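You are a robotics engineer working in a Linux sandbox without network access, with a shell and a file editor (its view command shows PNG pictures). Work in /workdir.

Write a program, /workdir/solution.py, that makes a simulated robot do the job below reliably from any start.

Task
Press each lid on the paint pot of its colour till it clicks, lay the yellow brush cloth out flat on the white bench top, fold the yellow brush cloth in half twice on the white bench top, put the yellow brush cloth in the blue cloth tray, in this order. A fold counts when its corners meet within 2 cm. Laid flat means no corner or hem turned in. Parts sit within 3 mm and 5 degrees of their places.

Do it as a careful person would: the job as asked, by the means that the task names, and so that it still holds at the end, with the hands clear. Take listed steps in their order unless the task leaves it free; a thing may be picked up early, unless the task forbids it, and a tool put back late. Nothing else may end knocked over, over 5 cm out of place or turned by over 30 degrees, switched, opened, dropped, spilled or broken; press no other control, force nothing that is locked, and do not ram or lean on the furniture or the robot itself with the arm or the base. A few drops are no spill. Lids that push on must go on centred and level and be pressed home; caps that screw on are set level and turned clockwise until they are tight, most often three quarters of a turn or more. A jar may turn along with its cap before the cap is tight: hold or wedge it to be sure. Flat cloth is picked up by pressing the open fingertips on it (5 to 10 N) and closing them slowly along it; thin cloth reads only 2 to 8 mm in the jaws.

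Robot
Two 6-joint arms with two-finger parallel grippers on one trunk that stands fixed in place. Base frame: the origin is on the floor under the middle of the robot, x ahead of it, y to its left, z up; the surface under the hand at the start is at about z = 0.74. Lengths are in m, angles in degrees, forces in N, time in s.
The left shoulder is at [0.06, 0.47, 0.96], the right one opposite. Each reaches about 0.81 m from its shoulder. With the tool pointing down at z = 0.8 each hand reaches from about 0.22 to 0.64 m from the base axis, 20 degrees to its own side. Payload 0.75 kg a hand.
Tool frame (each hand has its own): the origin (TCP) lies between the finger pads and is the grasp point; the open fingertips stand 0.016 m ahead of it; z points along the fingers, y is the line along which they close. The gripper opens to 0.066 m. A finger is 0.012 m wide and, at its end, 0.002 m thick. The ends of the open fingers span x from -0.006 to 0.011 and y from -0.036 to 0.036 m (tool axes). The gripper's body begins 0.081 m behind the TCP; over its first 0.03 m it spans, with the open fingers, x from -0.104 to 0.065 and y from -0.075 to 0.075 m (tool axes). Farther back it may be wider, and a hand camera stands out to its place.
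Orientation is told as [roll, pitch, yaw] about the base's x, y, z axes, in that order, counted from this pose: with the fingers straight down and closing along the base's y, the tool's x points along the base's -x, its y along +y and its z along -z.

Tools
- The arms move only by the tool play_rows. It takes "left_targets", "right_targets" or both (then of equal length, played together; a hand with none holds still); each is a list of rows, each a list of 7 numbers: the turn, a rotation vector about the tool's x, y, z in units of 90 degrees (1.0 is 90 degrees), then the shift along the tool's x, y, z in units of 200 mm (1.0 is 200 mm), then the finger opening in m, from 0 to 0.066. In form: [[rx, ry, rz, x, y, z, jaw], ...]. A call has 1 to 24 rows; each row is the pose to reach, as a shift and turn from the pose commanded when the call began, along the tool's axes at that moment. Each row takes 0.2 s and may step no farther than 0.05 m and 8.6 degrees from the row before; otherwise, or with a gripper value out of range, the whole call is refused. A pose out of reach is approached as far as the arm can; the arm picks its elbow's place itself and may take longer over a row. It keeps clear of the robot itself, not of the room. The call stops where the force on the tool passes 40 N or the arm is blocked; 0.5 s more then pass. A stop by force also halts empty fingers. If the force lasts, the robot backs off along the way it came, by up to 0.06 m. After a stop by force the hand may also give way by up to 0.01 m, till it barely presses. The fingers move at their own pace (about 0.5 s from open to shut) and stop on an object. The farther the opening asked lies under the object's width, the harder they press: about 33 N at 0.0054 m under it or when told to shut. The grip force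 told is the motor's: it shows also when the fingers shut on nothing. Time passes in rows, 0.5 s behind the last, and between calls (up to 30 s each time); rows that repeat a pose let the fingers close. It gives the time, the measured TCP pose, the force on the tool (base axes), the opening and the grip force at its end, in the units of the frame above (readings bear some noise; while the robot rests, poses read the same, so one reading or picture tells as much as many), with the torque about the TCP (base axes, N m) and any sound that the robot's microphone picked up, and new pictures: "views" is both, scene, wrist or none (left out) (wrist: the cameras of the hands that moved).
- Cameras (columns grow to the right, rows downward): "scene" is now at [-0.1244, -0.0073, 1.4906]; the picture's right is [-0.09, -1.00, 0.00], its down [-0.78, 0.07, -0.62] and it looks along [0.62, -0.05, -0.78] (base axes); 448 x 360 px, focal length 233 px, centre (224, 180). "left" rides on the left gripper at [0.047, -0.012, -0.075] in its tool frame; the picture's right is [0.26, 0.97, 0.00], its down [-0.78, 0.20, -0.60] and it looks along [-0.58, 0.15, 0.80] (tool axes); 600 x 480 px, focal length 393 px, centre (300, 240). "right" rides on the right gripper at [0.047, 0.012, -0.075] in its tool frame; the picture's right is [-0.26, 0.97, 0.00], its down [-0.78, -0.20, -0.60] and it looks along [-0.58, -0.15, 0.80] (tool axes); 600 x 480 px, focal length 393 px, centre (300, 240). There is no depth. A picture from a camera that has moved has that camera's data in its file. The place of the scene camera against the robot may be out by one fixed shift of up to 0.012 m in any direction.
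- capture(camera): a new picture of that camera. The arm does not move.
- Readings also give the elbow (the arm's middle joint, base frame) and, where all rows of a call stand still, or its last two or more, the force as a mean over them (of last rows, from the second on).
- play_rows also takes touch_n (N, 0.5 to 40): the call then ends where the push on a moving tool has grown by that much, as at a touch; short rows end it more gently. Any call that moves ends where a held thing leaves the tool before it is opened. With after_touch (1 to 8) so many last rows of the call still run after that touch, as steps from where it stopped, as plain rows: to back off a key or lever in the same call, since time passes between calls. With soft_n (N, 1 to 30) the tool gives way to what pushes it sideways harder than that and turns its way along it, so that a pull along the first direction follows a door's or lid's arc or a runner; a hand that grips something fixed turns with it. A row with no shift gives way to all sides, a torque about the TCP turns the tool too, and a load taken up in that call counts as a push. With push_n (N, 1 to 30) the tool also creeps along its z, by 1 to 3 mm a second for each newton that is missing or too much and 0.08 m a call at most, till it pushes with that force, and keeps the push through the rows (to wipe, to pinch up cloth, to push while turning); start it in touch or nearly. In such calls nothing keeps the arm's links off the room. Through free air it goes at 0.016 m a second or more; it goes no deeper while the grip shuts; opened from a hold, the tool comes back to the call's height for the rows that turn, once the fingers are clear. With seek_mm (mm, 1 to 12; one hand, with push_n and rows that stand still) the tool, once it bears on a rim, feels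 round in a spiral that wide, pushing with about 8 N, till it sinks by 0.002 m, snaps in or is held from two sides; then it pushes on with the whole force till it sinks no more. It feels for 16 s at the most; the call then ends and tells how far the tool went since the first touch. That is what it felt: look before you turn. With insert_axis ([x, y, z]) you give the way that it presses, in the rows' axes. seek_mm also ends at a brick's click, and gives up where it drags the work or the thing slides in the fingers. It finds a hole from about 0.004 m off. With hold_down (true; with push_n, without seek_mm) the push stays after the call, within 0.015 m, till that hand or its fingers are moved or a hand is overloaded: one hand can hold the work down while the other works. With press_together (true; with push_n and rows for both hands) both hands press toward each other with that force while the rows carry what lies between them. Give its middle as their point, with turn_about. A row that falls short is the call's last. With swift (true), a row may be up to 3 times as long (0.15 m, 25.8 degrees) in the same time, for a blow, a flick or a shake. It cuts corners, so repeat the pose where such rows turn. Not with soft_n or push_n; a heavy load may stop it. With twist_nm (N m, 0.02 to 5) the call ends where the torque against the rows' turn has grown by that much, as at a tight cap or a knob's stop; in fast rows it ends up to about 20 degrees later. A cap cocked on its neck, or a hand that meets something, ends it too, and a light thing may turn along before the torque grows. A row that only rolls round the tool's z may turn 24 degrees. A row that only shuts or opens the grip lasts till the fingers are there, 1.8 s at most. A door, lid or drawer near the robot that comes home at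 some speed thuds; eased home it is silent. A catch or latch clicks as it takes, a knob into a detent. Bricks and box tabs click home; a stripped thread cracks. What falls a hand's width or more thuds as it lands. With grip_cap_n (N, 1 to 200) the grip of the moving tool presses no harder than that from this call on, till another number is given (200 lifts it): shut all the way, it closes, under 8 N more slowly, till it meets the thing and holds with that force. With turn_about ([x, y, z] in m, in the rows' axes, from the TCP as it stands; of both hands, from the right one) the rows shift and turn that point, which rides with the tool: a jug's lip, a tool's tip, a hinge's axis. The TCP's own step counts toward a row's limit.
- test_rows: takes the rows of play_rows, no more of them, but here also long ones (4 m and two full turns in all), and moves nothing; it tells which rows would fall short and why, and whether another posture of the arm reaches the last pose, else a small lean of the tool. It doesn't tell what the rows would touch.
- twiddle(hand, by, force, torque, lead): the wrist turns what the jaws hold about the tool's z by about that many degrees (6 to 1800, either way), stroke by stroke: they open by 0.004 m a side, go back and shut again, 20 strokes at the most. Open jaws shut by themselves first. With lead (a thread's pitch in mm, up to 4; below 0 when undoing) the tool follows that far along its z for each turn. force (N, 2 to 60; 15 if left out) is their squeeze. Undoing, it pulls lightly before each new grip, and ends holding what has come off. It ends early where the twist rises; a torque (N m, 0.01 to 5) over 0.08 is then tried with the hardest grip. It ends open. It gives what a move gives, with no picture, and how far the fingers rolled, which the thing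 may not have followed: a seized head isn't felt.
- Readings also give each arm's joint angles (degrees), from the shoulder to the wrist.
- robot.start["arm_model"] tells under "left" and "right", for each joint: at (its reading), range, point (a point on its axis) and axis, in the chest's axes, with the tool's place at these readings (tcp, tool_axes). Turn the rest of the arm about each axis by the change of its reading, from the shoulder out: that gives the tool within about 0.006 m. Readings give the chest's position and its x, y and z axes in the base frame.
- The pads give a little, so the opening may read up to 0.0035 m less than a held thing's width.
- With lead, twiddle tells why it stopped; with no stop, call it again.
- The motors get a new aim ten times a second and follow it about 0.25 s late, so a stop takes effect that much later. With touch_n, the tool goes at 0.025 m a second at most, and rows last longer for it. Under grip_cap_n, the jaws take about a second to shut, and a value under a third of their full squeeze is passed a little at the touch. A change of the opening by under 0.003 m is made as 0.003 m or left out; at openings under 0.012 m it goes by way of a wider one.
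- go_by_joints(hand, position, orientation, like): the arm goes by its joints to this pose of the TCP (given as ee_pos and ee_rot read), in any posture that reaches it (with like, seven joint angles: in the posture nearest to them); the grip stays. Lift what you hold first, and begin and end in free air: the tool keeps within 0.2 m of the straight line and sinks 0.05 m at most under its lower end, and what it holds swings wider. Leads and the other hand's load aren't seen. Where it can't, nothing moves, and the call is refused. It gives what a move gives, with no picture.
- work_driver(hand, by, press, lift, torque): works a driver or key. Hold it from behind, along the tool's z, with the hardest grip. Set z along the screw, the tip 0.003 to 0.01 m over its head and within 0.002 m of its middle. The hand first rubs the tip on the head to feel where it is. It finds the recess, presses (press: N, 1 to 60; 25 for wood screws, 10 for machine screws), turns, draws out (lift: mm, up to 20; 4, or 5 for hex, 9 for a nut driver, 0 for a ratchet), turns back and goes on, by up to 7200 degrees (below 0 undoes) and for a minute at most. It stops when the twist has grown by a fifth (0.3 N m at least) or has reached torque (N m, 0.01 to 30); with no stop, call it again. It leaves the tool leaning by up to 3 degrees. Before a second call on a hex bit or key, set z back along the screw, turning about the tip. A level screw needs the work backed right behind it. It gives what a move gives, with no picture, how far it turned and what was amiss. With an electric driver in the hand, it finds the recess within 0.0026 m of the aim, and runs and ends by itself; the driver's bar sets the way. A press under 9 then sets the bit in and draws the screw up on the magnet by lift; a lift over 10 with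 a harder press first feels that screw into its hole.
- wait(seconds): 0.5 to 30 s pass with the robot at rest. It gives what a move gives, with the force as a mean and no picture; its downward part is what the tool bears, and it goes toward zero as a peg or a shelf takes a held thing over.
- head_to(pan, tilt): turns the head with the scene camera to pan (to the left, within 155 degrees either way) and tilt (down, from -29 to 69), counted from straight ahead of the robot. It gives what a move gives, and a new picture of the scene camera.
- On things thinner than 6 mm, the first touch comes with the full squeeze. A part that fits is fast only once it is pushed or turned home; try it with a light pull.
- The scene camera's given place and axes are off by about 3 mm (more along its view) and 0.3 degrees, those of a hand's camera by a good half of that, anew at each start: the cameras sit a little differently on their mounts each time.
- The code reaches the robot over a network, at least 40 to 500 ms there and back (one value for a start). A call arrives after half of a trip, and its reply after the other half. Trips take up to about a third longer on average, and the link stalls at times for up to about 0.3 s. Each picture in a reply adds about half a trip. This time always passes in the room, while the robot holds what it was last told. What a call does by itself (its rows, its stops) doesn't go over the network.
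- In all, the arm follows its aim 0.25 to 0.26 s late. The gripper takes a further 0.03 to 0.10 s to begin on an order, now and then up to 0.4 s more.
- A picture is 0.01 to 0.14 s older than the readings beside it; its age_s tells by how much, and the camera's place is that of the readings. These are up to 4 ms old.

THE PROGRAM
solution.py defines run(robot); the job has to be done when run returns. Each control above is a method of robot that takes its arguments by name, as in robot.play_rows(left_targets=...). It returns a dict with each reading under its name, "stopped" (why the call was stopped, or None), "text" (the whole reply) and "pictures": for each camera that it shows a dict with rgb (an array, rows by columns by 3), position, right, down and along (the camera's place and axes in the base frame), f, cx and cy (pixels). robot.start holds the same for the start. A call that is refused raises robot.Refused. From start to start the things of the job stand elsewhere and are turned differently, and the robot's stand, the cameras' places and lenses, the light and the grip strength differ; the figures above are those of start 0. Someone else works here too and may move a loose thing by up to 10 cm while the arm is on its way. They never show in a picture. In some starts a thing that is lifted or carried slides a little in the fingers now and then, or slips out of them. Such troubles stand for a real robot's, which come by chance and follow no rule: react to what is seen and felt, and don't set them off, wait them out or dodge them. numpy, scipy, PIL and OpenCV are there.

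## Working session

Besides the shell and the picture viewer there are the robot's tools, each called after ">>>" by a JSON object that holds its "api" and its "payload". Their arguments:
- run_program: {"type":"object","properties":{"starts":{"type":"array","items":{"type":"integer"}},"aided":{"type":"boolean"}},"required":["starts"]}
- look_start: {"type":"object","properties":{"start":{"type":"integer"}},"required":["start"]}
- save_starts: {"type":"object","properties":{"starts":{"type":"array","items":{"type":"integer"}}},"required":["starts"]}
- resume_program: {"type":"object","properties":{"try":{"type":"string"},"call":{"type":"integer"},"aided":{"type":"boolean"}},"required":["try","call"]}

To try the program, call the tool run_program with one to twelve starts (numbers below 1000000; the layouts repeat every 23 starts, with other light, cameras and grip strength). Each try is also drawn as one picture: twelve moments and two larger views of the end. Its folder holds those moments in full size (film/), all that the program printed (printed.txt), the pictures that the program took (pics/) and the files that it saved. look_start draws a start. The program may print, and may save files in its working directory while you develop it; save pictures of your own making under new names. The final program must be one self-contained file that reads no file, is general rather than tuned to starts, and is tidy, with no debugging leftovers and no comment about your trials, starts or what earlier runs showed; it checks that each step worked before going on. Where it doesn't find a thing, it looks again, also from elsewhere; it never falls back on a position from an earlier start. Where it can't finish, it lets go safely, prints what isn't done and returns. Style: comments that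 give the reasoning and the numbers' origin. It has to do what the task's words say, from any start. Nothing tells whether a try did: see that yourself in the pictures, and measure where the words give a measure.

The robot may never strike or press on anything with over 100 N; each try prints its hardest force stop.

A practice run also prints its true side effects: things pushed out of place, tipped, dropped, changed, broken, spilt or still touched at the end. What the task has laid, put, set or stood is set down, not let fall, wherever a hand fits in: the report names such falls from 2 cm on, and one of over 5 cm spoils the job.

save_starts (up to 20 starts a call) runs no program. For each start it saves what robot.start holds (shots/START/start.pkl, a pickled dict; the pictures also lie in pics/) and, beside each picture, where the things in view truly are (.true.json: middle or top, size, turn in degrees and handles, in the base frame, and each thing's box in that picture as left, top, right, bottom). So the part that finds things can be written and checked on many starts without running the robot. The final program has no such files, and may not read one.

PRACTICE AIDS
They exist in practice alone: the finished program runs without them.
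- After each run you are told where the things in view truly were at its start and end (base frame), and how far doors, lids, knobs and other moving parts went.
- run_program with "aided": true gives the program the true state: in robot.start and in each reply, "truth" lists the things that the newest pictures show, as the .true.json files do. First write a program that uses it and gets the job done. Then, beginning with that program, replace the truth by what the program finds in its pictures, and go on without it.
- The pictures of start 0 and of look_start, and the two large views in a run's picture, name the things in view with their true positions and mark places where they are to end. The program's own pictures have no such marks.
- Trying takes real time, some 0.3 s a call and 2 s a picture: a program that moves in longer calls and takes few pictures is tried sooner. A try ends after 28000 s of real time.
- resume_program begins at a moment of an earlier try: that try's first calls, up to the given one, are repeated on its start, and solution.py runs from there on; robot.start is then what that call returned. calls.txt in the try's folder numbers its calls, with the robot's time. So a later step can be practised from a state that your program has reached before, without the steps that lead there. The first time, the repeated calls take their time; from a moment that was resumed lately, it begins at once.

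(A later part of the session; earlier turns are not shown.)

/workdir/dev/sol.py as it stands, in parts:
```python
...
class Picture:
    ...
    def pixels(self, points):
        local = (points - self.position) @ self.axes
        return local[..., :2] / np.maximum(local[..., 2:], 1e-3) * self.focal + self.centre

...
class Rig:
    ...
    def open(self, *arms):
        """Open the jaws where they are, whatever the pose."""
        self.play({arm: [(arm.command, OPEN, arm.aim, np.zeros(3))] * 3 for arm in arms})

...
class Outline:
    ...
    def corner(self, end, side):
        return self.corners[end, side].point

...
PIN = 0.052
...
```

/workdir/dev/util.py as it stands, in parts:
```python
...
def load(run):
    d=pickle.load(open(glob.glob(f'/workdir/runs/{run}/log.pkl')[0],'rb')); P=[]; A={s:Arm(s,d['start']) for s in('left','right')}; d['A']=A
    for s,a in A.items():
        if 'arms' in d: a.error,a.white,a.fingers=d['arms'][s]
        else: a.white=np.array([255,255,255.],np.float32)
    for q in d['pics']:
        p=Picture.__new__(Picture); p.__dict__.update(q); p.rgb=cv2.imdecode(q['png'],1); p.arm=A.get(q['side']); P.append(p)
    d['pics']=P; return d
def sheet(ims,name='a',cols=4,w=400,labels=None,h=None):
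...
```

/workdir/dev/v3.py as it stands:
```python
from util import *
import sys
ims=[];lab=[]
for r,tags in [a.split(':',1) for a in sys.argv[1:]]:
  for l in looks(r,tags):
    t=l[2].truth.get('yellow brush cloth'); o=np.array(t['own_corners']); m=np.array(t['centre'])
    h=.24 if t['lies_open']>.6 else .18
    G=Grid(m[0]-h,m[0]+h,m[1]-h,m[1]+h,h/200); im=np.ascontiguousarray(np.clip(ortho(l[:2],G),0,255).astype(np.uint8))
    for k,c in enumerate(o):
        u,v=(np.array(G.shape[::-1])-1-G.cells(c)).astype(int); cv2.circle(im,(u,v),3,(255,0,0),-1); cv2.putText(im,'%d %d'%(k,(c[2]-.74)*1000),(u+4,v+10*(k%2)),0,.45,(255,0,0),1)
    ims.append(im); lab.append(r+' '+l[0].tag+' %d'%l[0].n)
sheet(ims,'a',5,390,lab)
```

```bash
cd /workdir/dev; RE="VARIANT|F1 |F2 |EDGE|AHEAD|tips|moved|CORRECT|PINCH take_edge|end, MB|>>" N=150 ./sm 028 1 5 9 11 12 14 15 16 22 0 2 6 | cut -c1-170
```

```text
== 1
3 3s VARIANT 1 0.04 2 K 6
90 181s SETBACK it found no way there; nothing moved swing_to<swing_to<swing_to<swing<hold_diagonal
209 456s PINCH take_edge [2.5, 3]
212 456s EDGE left from tip (in,aside,up) [ 7 16 -1]
212 456s EDGE right from tip (in,aside,up) [ 5 -18 -8]
212 456s moved [39 1] [-8 4] [38 17] [-3 1]
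217 466s AHEAD [509 25] [ 485 -217] true [499 19] [ 507 -257]
221 471s F1 held L [-27 -4] R [-65 49] z [ 6 1 12 1] far [498 19] [ 507 -256]
221 471s tips [461 3 13] [ 442 -186 12]
225 476s F1 opened L [-27 11] R [-55 30] z [8 1 4 1] far [498 21] [ 514 -256]
234 488s F1 folded L [-11 11] R [-56 31] z [14 1 4 1] far [498 21] [ 514 -256]
234 488s CORRECT [left] 6
244 504s F1 corrected L [-4 9] R [-55 32] z [16 1 4 1] far [510 10] [ 512 -260]
 pinch(rig, holds, EDGE_FORCE, toward={arm: inward for arm, (_, inward) in edges.items()})
244 504s end, MB 149
== 5
3 4s VARIANT 5 0.052 1 fold 6
78 151s SETBACK it found no way there; nothing moved swing_to<swing_to<swing_to<swing<hold_diagonal
199 430s PINCH take_edge [11.1, 1.9]
202 430s EDGE left from tip (in,aside,up) [-8 13 0]
202 430s EDGE right from tip (in,aside,up) [-8 -7 18]
202 430s moved [47 -1] [-7 -6] [44 10] [-14 -7]
206 438s AHEAD [503 41] [ 375 -801] true [495 37] [ 477 -255]
207 443s >> stopped in row 10 (left hand): the held thing left the tool; the commanded pose is now the measured one
212 456s end, MB 146
== 9
3 3s VARIANT 9 0.052 2 hang 6
79 151s >> stopped in row 3 (right hand): the held thing left the tool; the commanded pose is now the measured one
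140 266s SETBACK it found no way there; nothing moved swing_to<swing_to<swing_to<swing<hand_over
314 607s PINCH take_edge [2.2, 1.6]
317 607s EDGE left from tip (in,aside,up) [ -9 17 -13]
317 607s EDGE right from tip (in,aside,up) [ 2 -8 14]
317 607s moved [41 0] [-7 4] [55 12] [-8 -4]
321 614s AHEAD [501 -75] [ 498 -214] true [498 77] [ 500 -214]
328 624s F1 held L [ -66 -162] R [-53 24] z [ 6 3 22 7] far [499 75] [ 497 -220]
328 624s tips [443 -99 19] [ 442 -186 10]
332 628s F1 opened L [ -69 -160] R [-44 9] z [10 3 18 6] far [499 71] [ 497 -220]
341 638s F1 folded L [ -43 -158] R [-16 9] z [18 3 23 6] far [499 72] [ 499 -219]
 pinch(rig, holds, EDGE_FORCE, toward={arm: inward for arm, (_, inward) in edges.items()})
341 638s end, MB 156
== 11
53 60s VARIANT 11 0.04 1 fold 3
75 121s >> stopped in row 7 (right hand): the held thing left the tool; the commanded pose is now the measured one
172 335s PINCH take_edge [2, 2.4]
175 335s EDGE left from tip (in,aside,up) [ 2 18 -8]
175 335s EDGE right from tip (in,aside,up) [ -4 -21 2]
175 335s moved [41 -5] [-18 9] [38 5] [-6 5]
180 344s AHEAD [513 58] [ 500 -221] true [517 57] [ 513 -232]
184 348s F1 held L [-50 -5] R [-55 21] z [16 1 10 2] far [517 57] [ 507 -234]
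184 348s tips [467 34 13] [ 457 -193 11]
188 353s F1 opened L [-49 -1] R [-53 12] z [11 1 10 2] far [517 57] [ 509 -234]
197 364s F1 folded L [-32 -1] R [-25 14] z [19 1 19 2] far [517 57] [ 509 -234]
202 381s PINCH take_edge [2.7]
204 381s EDGE right from tip (in,aside,up) [ 28 -24 10] [-48 -72 -15]
204 381s moved [-1 -7] [-1 -7] [-47 56] [-27 -7]
210 391s F2 held [19 96] [42 96] [-28 73] z [16 1 9 9] max 105 at [474 -46] open 0.24 top 0.779
210 391s tips [427 20 15]
213 395s F2 opened [22 92] [40 92] [-24 80] z [ 8 1 6 11] max 101 at [476 -42] open 0.24 top 0.783
222 406s F2 folded [-18 -11] [ -1 -11] [-65 -23] z [6 1 7 1] max 69 at [517 61] open 0.25 top 0.789
227 424s PINCH take_edge [3.4]
229 424s EDGE right from tip (in,aside,up) [ 75 -39 -6]
229 424s moved [ 9 -2] [ 9 -5] [9 6] [13 -5]
232 431s F2 towing [-19 -6] [-1 -5] [-63 -20] z [10 1 9 2] max 66 at [ 531 -161] open 0.2 top 0.823
234 436s F2 towed [-18 4] [-1 4] [-61 -6] z [ 9 5 10 6] max 61 at [ 554 -344] open 0.23 top 0.796
247 454s F2 in tray [-19 5] [-2 5] [-62 -6] z [ 9 5 10 5] max 62 at [ 555 -344] open 0.26 top 0.785
247 454s end, MB 276
== 12
53 69s VARIANT 12 0.052 2 K 6
314 665s SETBACK it found no way there; nothing moved swing_to<swing_to<swing_to<swing<hand_over
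440 938s SETBACK it found no way there; nothing moved swing_to<swing_to<swing_to<swing<hand_over
442 944s end, MB 276
== 14
3 4s VARIANT 14 0.052 2 hang 3
123 274s PINCH take_edge [2.5, 11.8]
126 274s EDGE left from tip (in,aside,up) [-2 15 -2]
126 274s EDGE right from tip (in,aside,up) [ -9 -16 7]
126 274s moved [48 -4] [-7 5] [46 5] [-7 -2]
130 283s AHEAD [381 597] [ 522 -175] true [506 116] [ 520 -175]
131 287s >> stopped in row 8 (right hand): the held thing left the tool; the commanded pose is now the measured one
136 299s end, MB 137
== 15
3 4s VARIANT 15 0.052 1 fold 6
207 402s PINCH take_edge [10.4, 2.3]
210 402s EDGE left from tip (in,aside,up) [-4 21 -1]
210 402s EDGE right from tip (in,aside,up) [-1 -4 3]
210 402s moved [48 1] [-7 1] [47 14] [-6 -2]
214 409s AHEAD [498 58] [ 387 -801] true [489 55] [ 492 -226]
215 413s >> stopped in row 10 (left hand): the held thing left the tool; the commanded pose is now the measured one
223 424s F1 held L [ -40 -153] R [-183 -255] z [ 1 21 12 5] far [ 304 -358] [ 522 -510]
223 424s tips [441 34 20] [ 338 -764 11]
227 428s F1 opened L [ -41 -153] R [-179 -263] z [ 2 21 1 5] far [ 304 -358] [ 522 -510]
236 439s F1 folded L [ -44 -156] R [-151 -268] z [ 3 21 3 5] far [ 304 -358] [ 522 -510]
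242 457s PINCH take_edge [2.1]
244 457s EDGE right from tip (in,aside,up)
244 457s moved [0 3] [-1 -4] [-58 34] [ 0 -3]
250 466s F2 held [-228 -19] [-228 139] [-119 -77] z [33 19 27 5] max 267 at [ 530 -506] open 0.29 top 0.798
250 466s tips [ 426 -505 13]
253 469s F2 opened [-232 -14] [-228 141] [-118 -73] z [29 20 19 5] max 268 at [ 529 -509] open 0.29 top 0.797
262 480s F2 folded [-230 18] [-228 138] [-120 -73] z [27 20 24 5] max 267 at [ 529 -506] open 0.29 top 0.791
269 503s PINCH take_edge [3.9]
271 503s EDGE right from tip (in,aside,up) [-25 -29 22]
271 503s moved [1 9] [ 0 -1] [ 3 -6] [2 1]
272 503s F2 in tray [-231 26] [-230 136] [-119 -80] z [30 21 40 5] max 268 at [ 531 -505] open 0.26 top 0.797
272 503s end, MB 150
== 16
3 4s VARIANT 16 0.04 2 hang 3
161 360s >> stopped in row 7 (right hand): the held thing left the tool; the commanded pose is now the measured one
241 514s SETBACK it found no way there; nothing moved swing_to<swing_to<swing_to<swing<hand_over
338 742s PINCH take_edge [2.3, 2.3]
341 742s EDGE left from tip (in,aside,up) [ 1 17 0]
341 742s EDGE right from tip (in,aside,up) [ 2 2 18]
341 742s moved [39 -1] [-5 2] [35 14] [-6 -3]
345 750s AHEAD [517 50] [ 383 -570] true [513 48] [ 519 -233]
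346 754s >> stopped in row 12 (right hand): the arm was blocked; the commanded pose is now the measured one
346 754s end, MB 157
== 22
3 3s VARIANT 22 0.052 2 K 6
320 668s PINCH take_edge [4, 2.6]
323 668s EDGE left from tip (in,aside,up) [ 4 17 -1]
323 668s EDGE right from tip (in,aside,up) [ 3 -13 2]
323 668s moved [49 -3] [-7 -1] [49 8] [-5 0]
327 675s AHEAD [410 335] [ 392 -415] true [501 83] [ 509 -209]
328 678s >> stopped in row 5 (left hand): the held thing left the tool; the commanded pose is now the measured one
332 686s end, MB 152
== 0
3 4s VARIANT 0 0.052 2 hang 3
82 142s SETBACK it found no way there; nothing moved swing_to<swing_to<swing_to<swing<hold_diagonal
109 195s >> stopped in row 10 (right hand): the held thing left the tool; the commanded pose is now the measured one
307 598s SETBACK it found no way there; nothing moved swing_to<swing_to<swing_to<swing<hand_over
392 759s SETBACK it found no way there; nothing moved swing_to<swing_to<swing_to<swing<hold_diagonal
452 890s end, MB 162
== 2
3 4s VARIANT 2 0.052 2 K 3
25 42s >> stopped in row 7 (right hand): the held thing left the tool; the commanded pose is now the measured one
84 148s SETBACK it found no way there; nothing moved swing_to<swing_to<swing_to<swing<hand_over
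417 869s >> stopped in row 11 (right hand): the held thing left the tool; the commanded pose is now the measured one
481 1002s end, MB 164
== 6
53 63s VARIANT 6 0.04 2 hang 3
289 544s SETBACK it found no way there; nothing moved swing_to<swing_to<swing_to<swing<hand_over
428 832s end, MB 277
```

```bash
cd /workdir/dev; cat > v11.py <<'E'
from util import *
import sys
ims=[];lab=[]
for r in sys.argv[2:]:
    r,a,b,tags=r.split(':',3); d=load(r)
    for p in d['pics']:
        if int(a)<=p.n<=int(b) and re.fullmatch(tags,p.tag) and p.side!='scene':
            im=p.rgb.copy(); t=p.truth.get('yellow brush cloth')
            if t:
                for c in np.array(t['own_corners']): cv2.circle(im,tuple(p.pixels(c).astype(int).clip(-999,9999).tolist()),4,(0,0,255),-1)
            ims.append(im); lab.append('%s %d %s %s'%(r[-2:],p.n,p.tag,p.side[0]))
c=int(sys.argv[1]); sheet(ims,'a',c,1900//c,lab)
E
python3 v11.py 6 "028_start1:205:240:pinched|ahead|held|opened|fold_across.*" "028_start11:170:200:pinched|ahead|held|opened|fold_across.*" "028_start14:128:131:ahead" "028_start22:325:331:ahead"
```

```text
(no output)
```

View /workdir/dev/a.png

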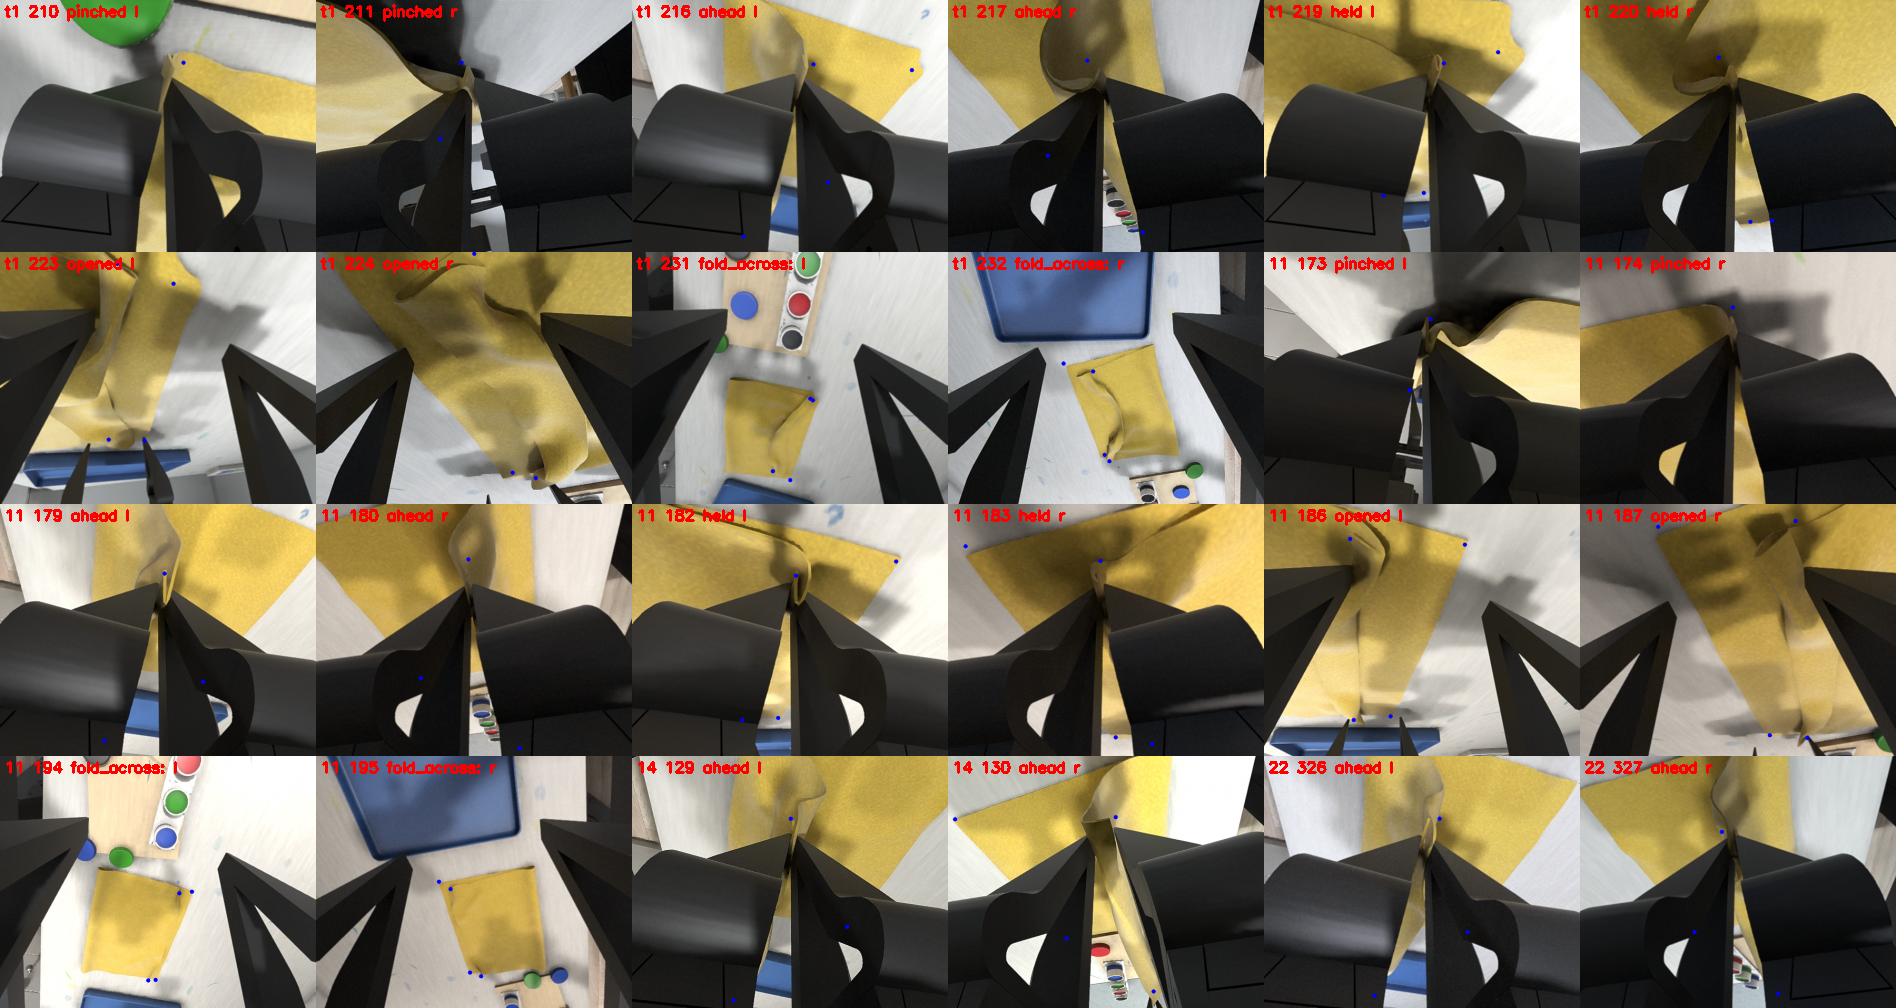

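```bash
cd /workdir/dev; sed -i "s/sheet(ims,'a',5,390,lab)/c=min(len(ims),5); sheet(ims,'a',c,min(480,1950\/\/c),lab)/" v3.py; python3 v3.py "028_start1:fold_across.*|correct.*" "028_start9:fold_across:.*" "028_start11:fold_across:.*|fold_single.*" && cp a.png b.png && python3 v11.py 6 "028_start1:222:225:opened" "028_start9:326:333:held|opened"  "028_start11:200:215:pinched|held|opened" "028_start11:226:246:pinched|tray"; python3 -c "
import cv2,numpy as np
a=cv2.imread('a.png');b=cv2.imread('b.png');w=max(a.shape[1],b.shape[1])
f=lambda i:np.pad(i,((0,0),(0,w-i.shape[1]),(0,0)))
cv2.imwrite('a.png',np.vstack([f(b),f(a)]))"
```

```text
(no output)
```

View /workdir/dev/a.png

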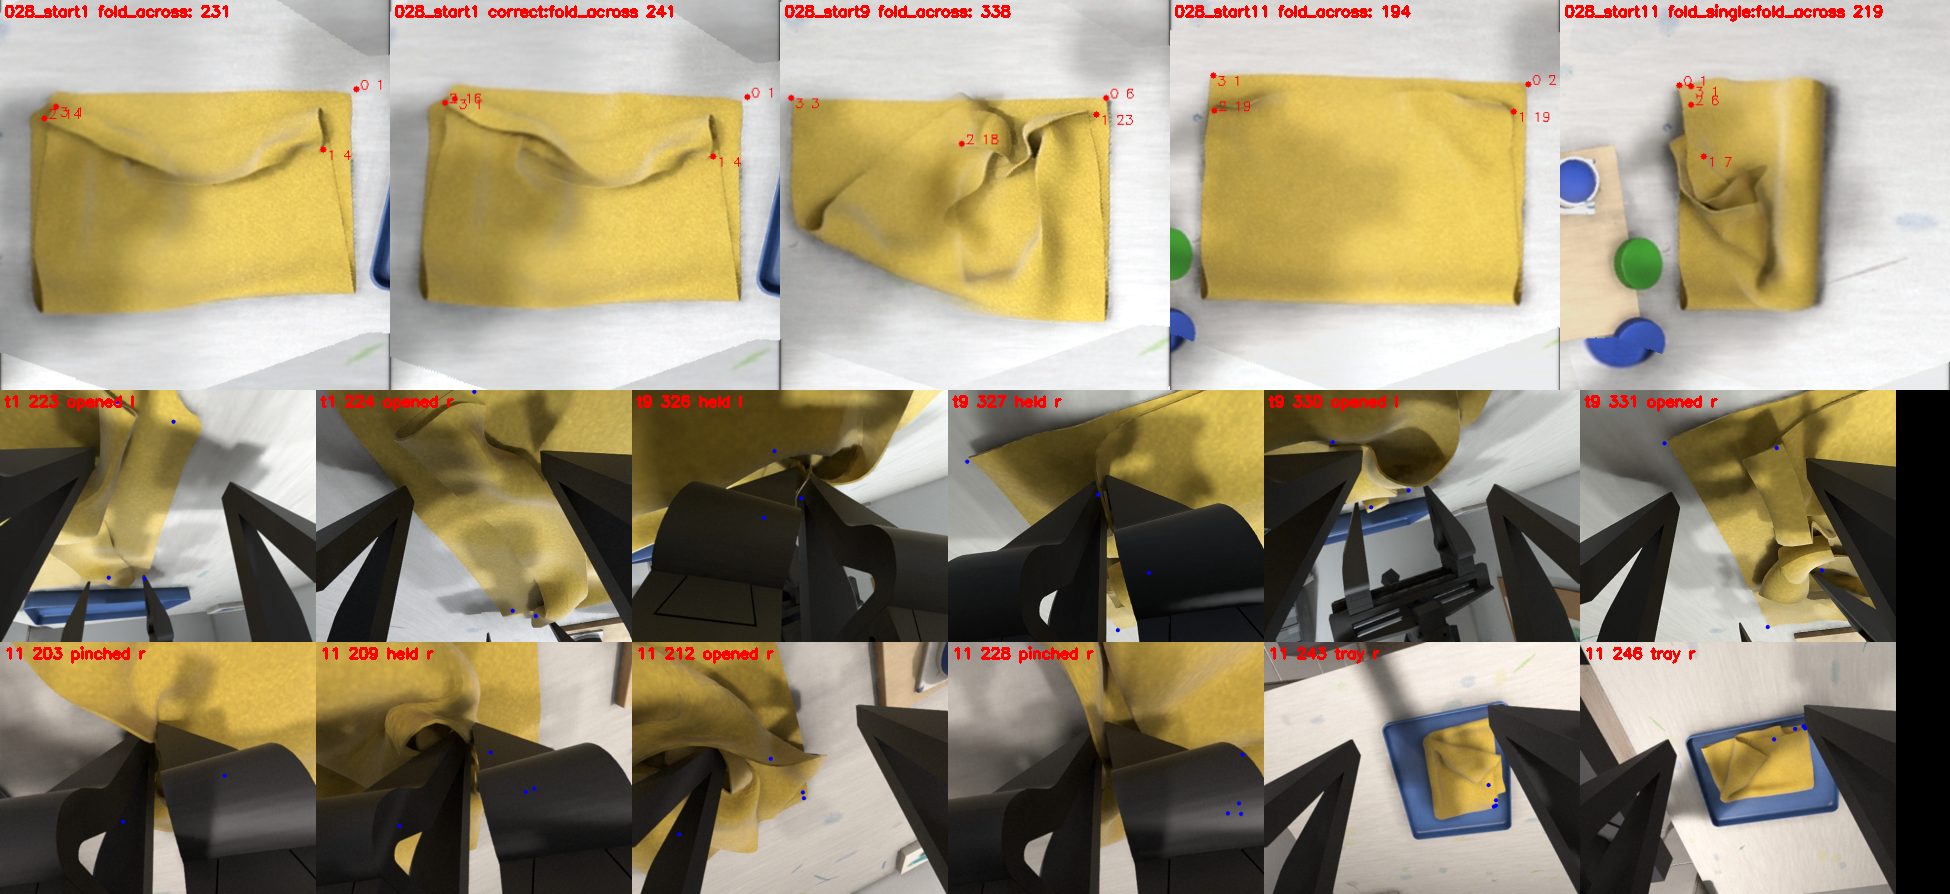

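```bash
cd /workdir/dev; cat > v12.py <<'E'
from util import *
import sys
# run:n:corner(s):half
ims=[];lab=[]; D={}
for r in sys.argv[2:]:
    r,ns,ks,h=r.split(':'); d=D.get(r) or load(r); D[r]=d; h=int(h)
    for p in d['pics']:
        if str(p.n) in ns.split(','):
            o=np.array(p.truth['yellow brush cloth']['own_corners'])
            for k in ks:
                c=p.pixels(o[int(k)]); im=cv2.getRectSubPix(p.rgb,(2*h,2*h),tuple(c.astype(float))); im=cv2.resize(im,(380,380),interpolation=cv2.INTER_CUBIC)
                for q in p.pixels(o): cv2.circle(im,tuple(((q-c)*190/h+190).clip(-999,999).astype(int).tolist()),3,(0,0,255),-1)
                ims.append(im); lab.append('%s %d %s c%s z%.0f'%(r[-2:],p.n,p.side[0],k,1000*(o[int(k),2]-.74)))
sheet(ims,'a',int(sys.argv[1]),380,lab)
E
python3 v12.py 5 028_start11:194,195:12:45 028_start11:196:1:30 028_start11:186:2:150 028_start11:187:1:150 028_start1:231,232:2:50 028_start1:223:2:150
```

```text
(no output)
```

View /workdir/dev/a.png

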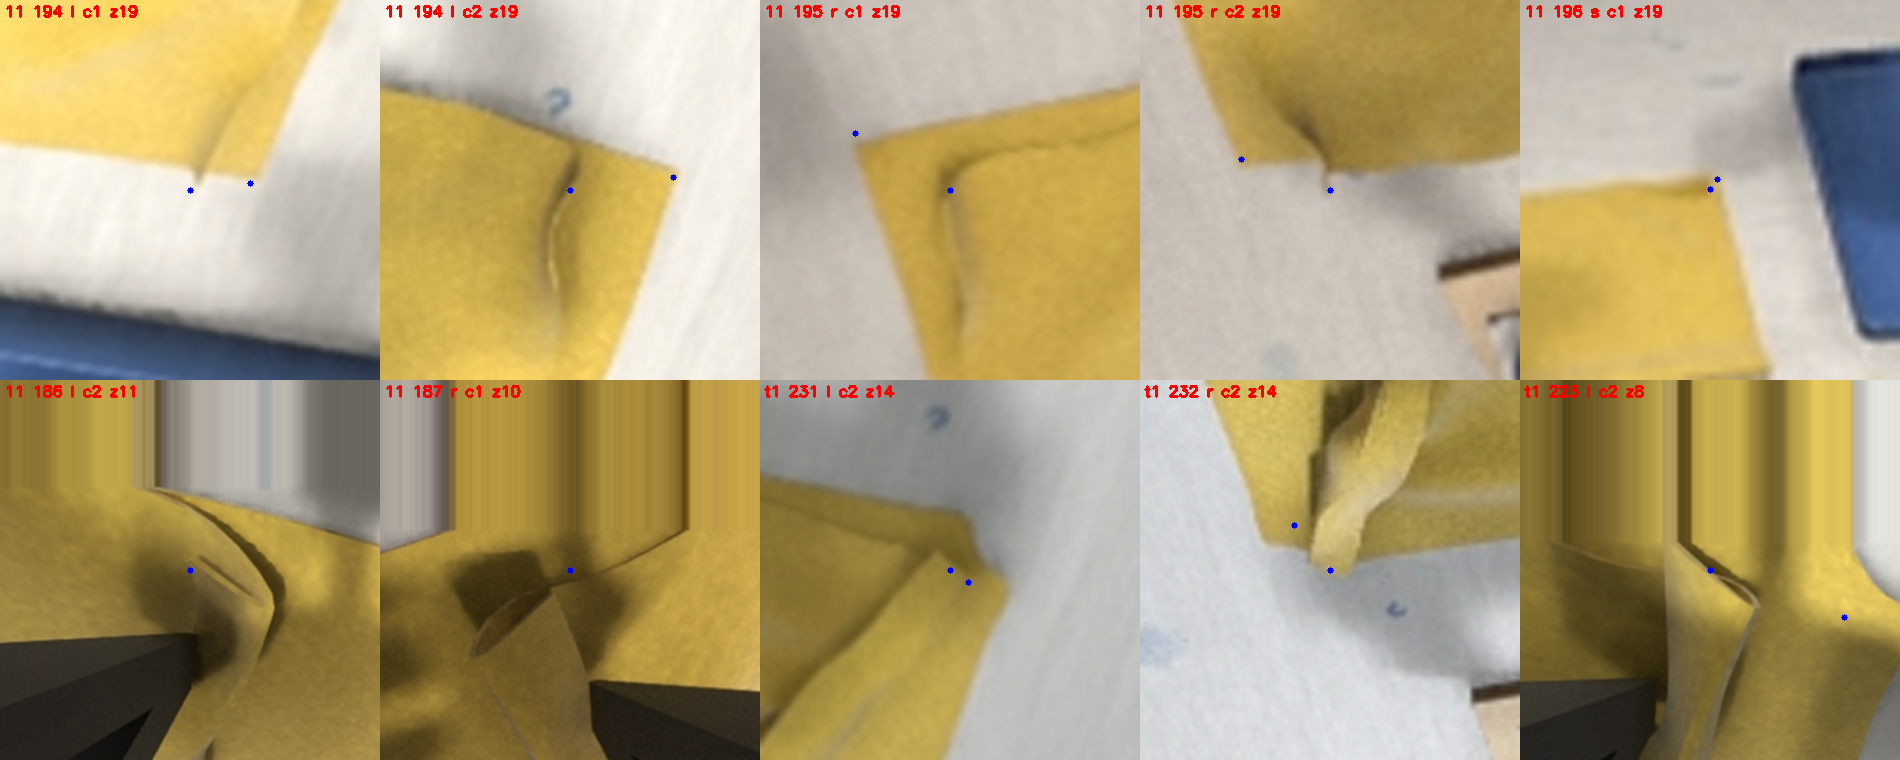

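```bash
cd /workdir
cd dev; python3 - <<'E'
import re
for s in(0,1,2,5,6,9,11,12,14,15,16,22):
    out=[]
    for l in open(f'../runs/028_start{s}/log.txt'):
        m=re.match(r'\[(\d+) (\d+)/\d+\] (.*)',l)
        if not m: continue
        n,t,x=m.groups(); w=x.split()
        if w[0]=='TAIL': out.append('%s%s:%s/%s'%(w[1][0],'' if w[2]=='0' else '@'+w[2],w[3][2:],w[6]))
        elif w[0]=='PINCH' and w[1]!='take_edge': out.append(w[1][:4]+''.join(w[2:]))
        elif w[0]=='OUT' and 'spread' in w[1] and ('lay' in w[1] or 'draw' in w[1]): out.append('%s%s.%s%s'%(w[1][7].upper(),w[3][1:] if w[3]<'1' else '1',re.search(r' ([01]{4}) ',x)[1],'FLAT' if 'FLAT' in x else ''))
        elif w[0]=='SETBACK' and 'found no way' not in x: out.append('!![%s %ss %s %s]\n    '%(n,t,' '.join(w[1:-1])[4:34],'<'.join(w[-1].split('<')[:3])))
    print(s,*out)
E
```

```text
0 pick[2.2] r:382/0.8 l:415/0.5 l@40:414/1.6 pick[3.2] l:380/1.9 r:434/0.0 r@40:435/0.3 r@-30:434/0.8 hold[1.9] L.90.1011 D.97.1011 D.97.1011 !![248 492s cloth doesn't lie flat spread<_run_code<_run_module_as_main]
     pick[1.9] l:255/0.0 l@40:254/1.6 pick[4.9] l:276/1.9 r:463/0.3 r@40:462/1.4 pick[3.8] l:322/2.2
1 pick[1.2] l:417/1.8 r:439/0.0 r@40:433/1.4 pick[4.1] r:403/1.2 l:428/1.8 hold[2.3] L.94.0001 D.99.1111FLAT !![244 504s hands would touch each other keep_apart<move<hover]
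    
2 pick[0] !![26 43s cloth isn't in the fingers still_held<pick_up<spread]
     pick[3.6] l:437/0.0 l@40:426/1.6 pick[4] r:262/1.2 l:410/1.2 hold[2] L.70.0101 D.83.0111 D.83.0101 !![221 444s cloth doesn't lie flat spread<_run_code<_run_module_as_main]
     pick[2] l:286/2.4 r:316/2.4 l:254/1.6 r:432/1.6 hold[2.4] L.90.0101 D.99.1101 take[3.2,2.4] L.87.1101 D.99.1101 take[3.6,2.4] L.88.1101 D.99.1101 !![450 940s cloth doesn't lie flat spread<_run_code<_run_module_as_main]
     take[3.6,2.4]
5 pick[2.2] l:439/1.1 r:455/0.4 r@40:454/1.1 pick[2.2] r:391/1.1 l:429/1.9 hold[2.2] L.93.0011 D.99.1111FLAT !![212 456s cloth isn't in the fingers still_held<lay_edge<fold_across]
    
6 pick[1.6] l:355/1.6 r:472/1.4 hold[2.2] L.76.1011 !![146 280s hands would touch each other keep_apart<move<hover]
     pick[2.8] r:455/0.0 r@40:456/0.0 r@-30:454/0.0 r:460/0.0 !![227 433s hanging corner escapes the fin hold_diagonal<spread<_run_code]
     pick[6.8] l:154/0.0 l@40:157/1.2 pick[3.8] l:358/2.8 r:370/1.6 l:450/1.6 hold[2] L.89.0011 D.99.1111FLAT !![428 832s cloth is out of reach first<grip_along<take_edge]
    
9 pick[2.6] l:382/1.8 r:428/1.6 hold[1.6] !![82 158s cloth isn't in the fingers still_held<shake<lay_out]
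     pick[2.2] r:416/0.0 r@40:419/1.8 pick[3] l:345/1.8 r:438/0.0 r@40:438/0.0 r@-30:437/1.6 hold[4.6] L.89.0011 D.97.1011 D.99.1111FLAT !![341 638s hands would touch each other keep_apart<move<hover]
    
11 pick[0] !![76 122s cloth isn't in the fingers still_held<pick_up<spread]
     pick[1.7] l:445/2.0 hold[2.4] L.92.0111 D.99.1111FLAT
12 pick[1.8] l:454/2.9 hold[2.2] L.70.0101 D.81.0101 D.79.1111 !![167 351s cloth doesn't lie flat spread<_run_code<_run_module_as_main]
     pick[2.2] l:444/1.8 hold[2.4] !![234 499s rm couldn't follow its path play<move<lift_off]
     pick[2.2] l:285/1.5 r:321/0.4 r@40:318/0.7 pick[6.4] r:319/1.1 l:280/6.6 r:280/1.3 l:275/0.0 l@40:274/2.2
14 pick[3.4] l:329/1.7 r:422/1.7 hold[0] hold[2.2] L.88.0111 D.99.1111FLAT !![136 299s cloth isn't in the fingers still_held<lay_edge<fold_across]
    
15 pick[2.1] l:442/1.8 hold[2.3] L.73.0111 D.79.1111 D.79.1101 !![110 217s cloth doesn't lie flat spread<_run_code<_run_module_as_main]
     pick[2.1] l:450/1.8 hold[2.1] L.93.1111 D.99.1111FLAT !![271 503s se is out of reach move<tow<_run_code]
    
16 pick[1.9] l:443/1.5 hold[2.3] L.89.0111 D1.1011 D.99.1011 !![105 236s cloth doesn't lie flat spread<_run_code<_run_module_as_main]
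     pick[8.4] l:441/1.9 hold[0] hold[0] hold[0] !![180 400s cloth isn't in the fingers still_held<hold_short_side<spread]
     pick[2.7] l:314/0.0 l@40:312/0.8 pick[1.1] l:507/2.3 hold[2.7] L.93.1011 D1.1111FLAT !![346 754s ped in row 12 (right hand): th play<move<lay_edge]
    
22 pick[1.7] l:439/2.0 r:444/0.0 r@40:443/0.0 r@-30:439/1.7 hold[2.3] L.79.1011 D.86.1111 take[3,2.6] L.77.0111 D.90.1101 take[7.9,11.2] L.79.0011 D.90.1111 !![218 448s cloth doesn't lie flat spread<_run_code<_run_module_as_main]
     take[7.9,10.6] L.76.0011 D.88.1111 take[3,9.9] L.71.0011 D.98.1111FLAT !![332 686s cloth isn't in the fingers still_held<lay_edge<fold_across]
    
```

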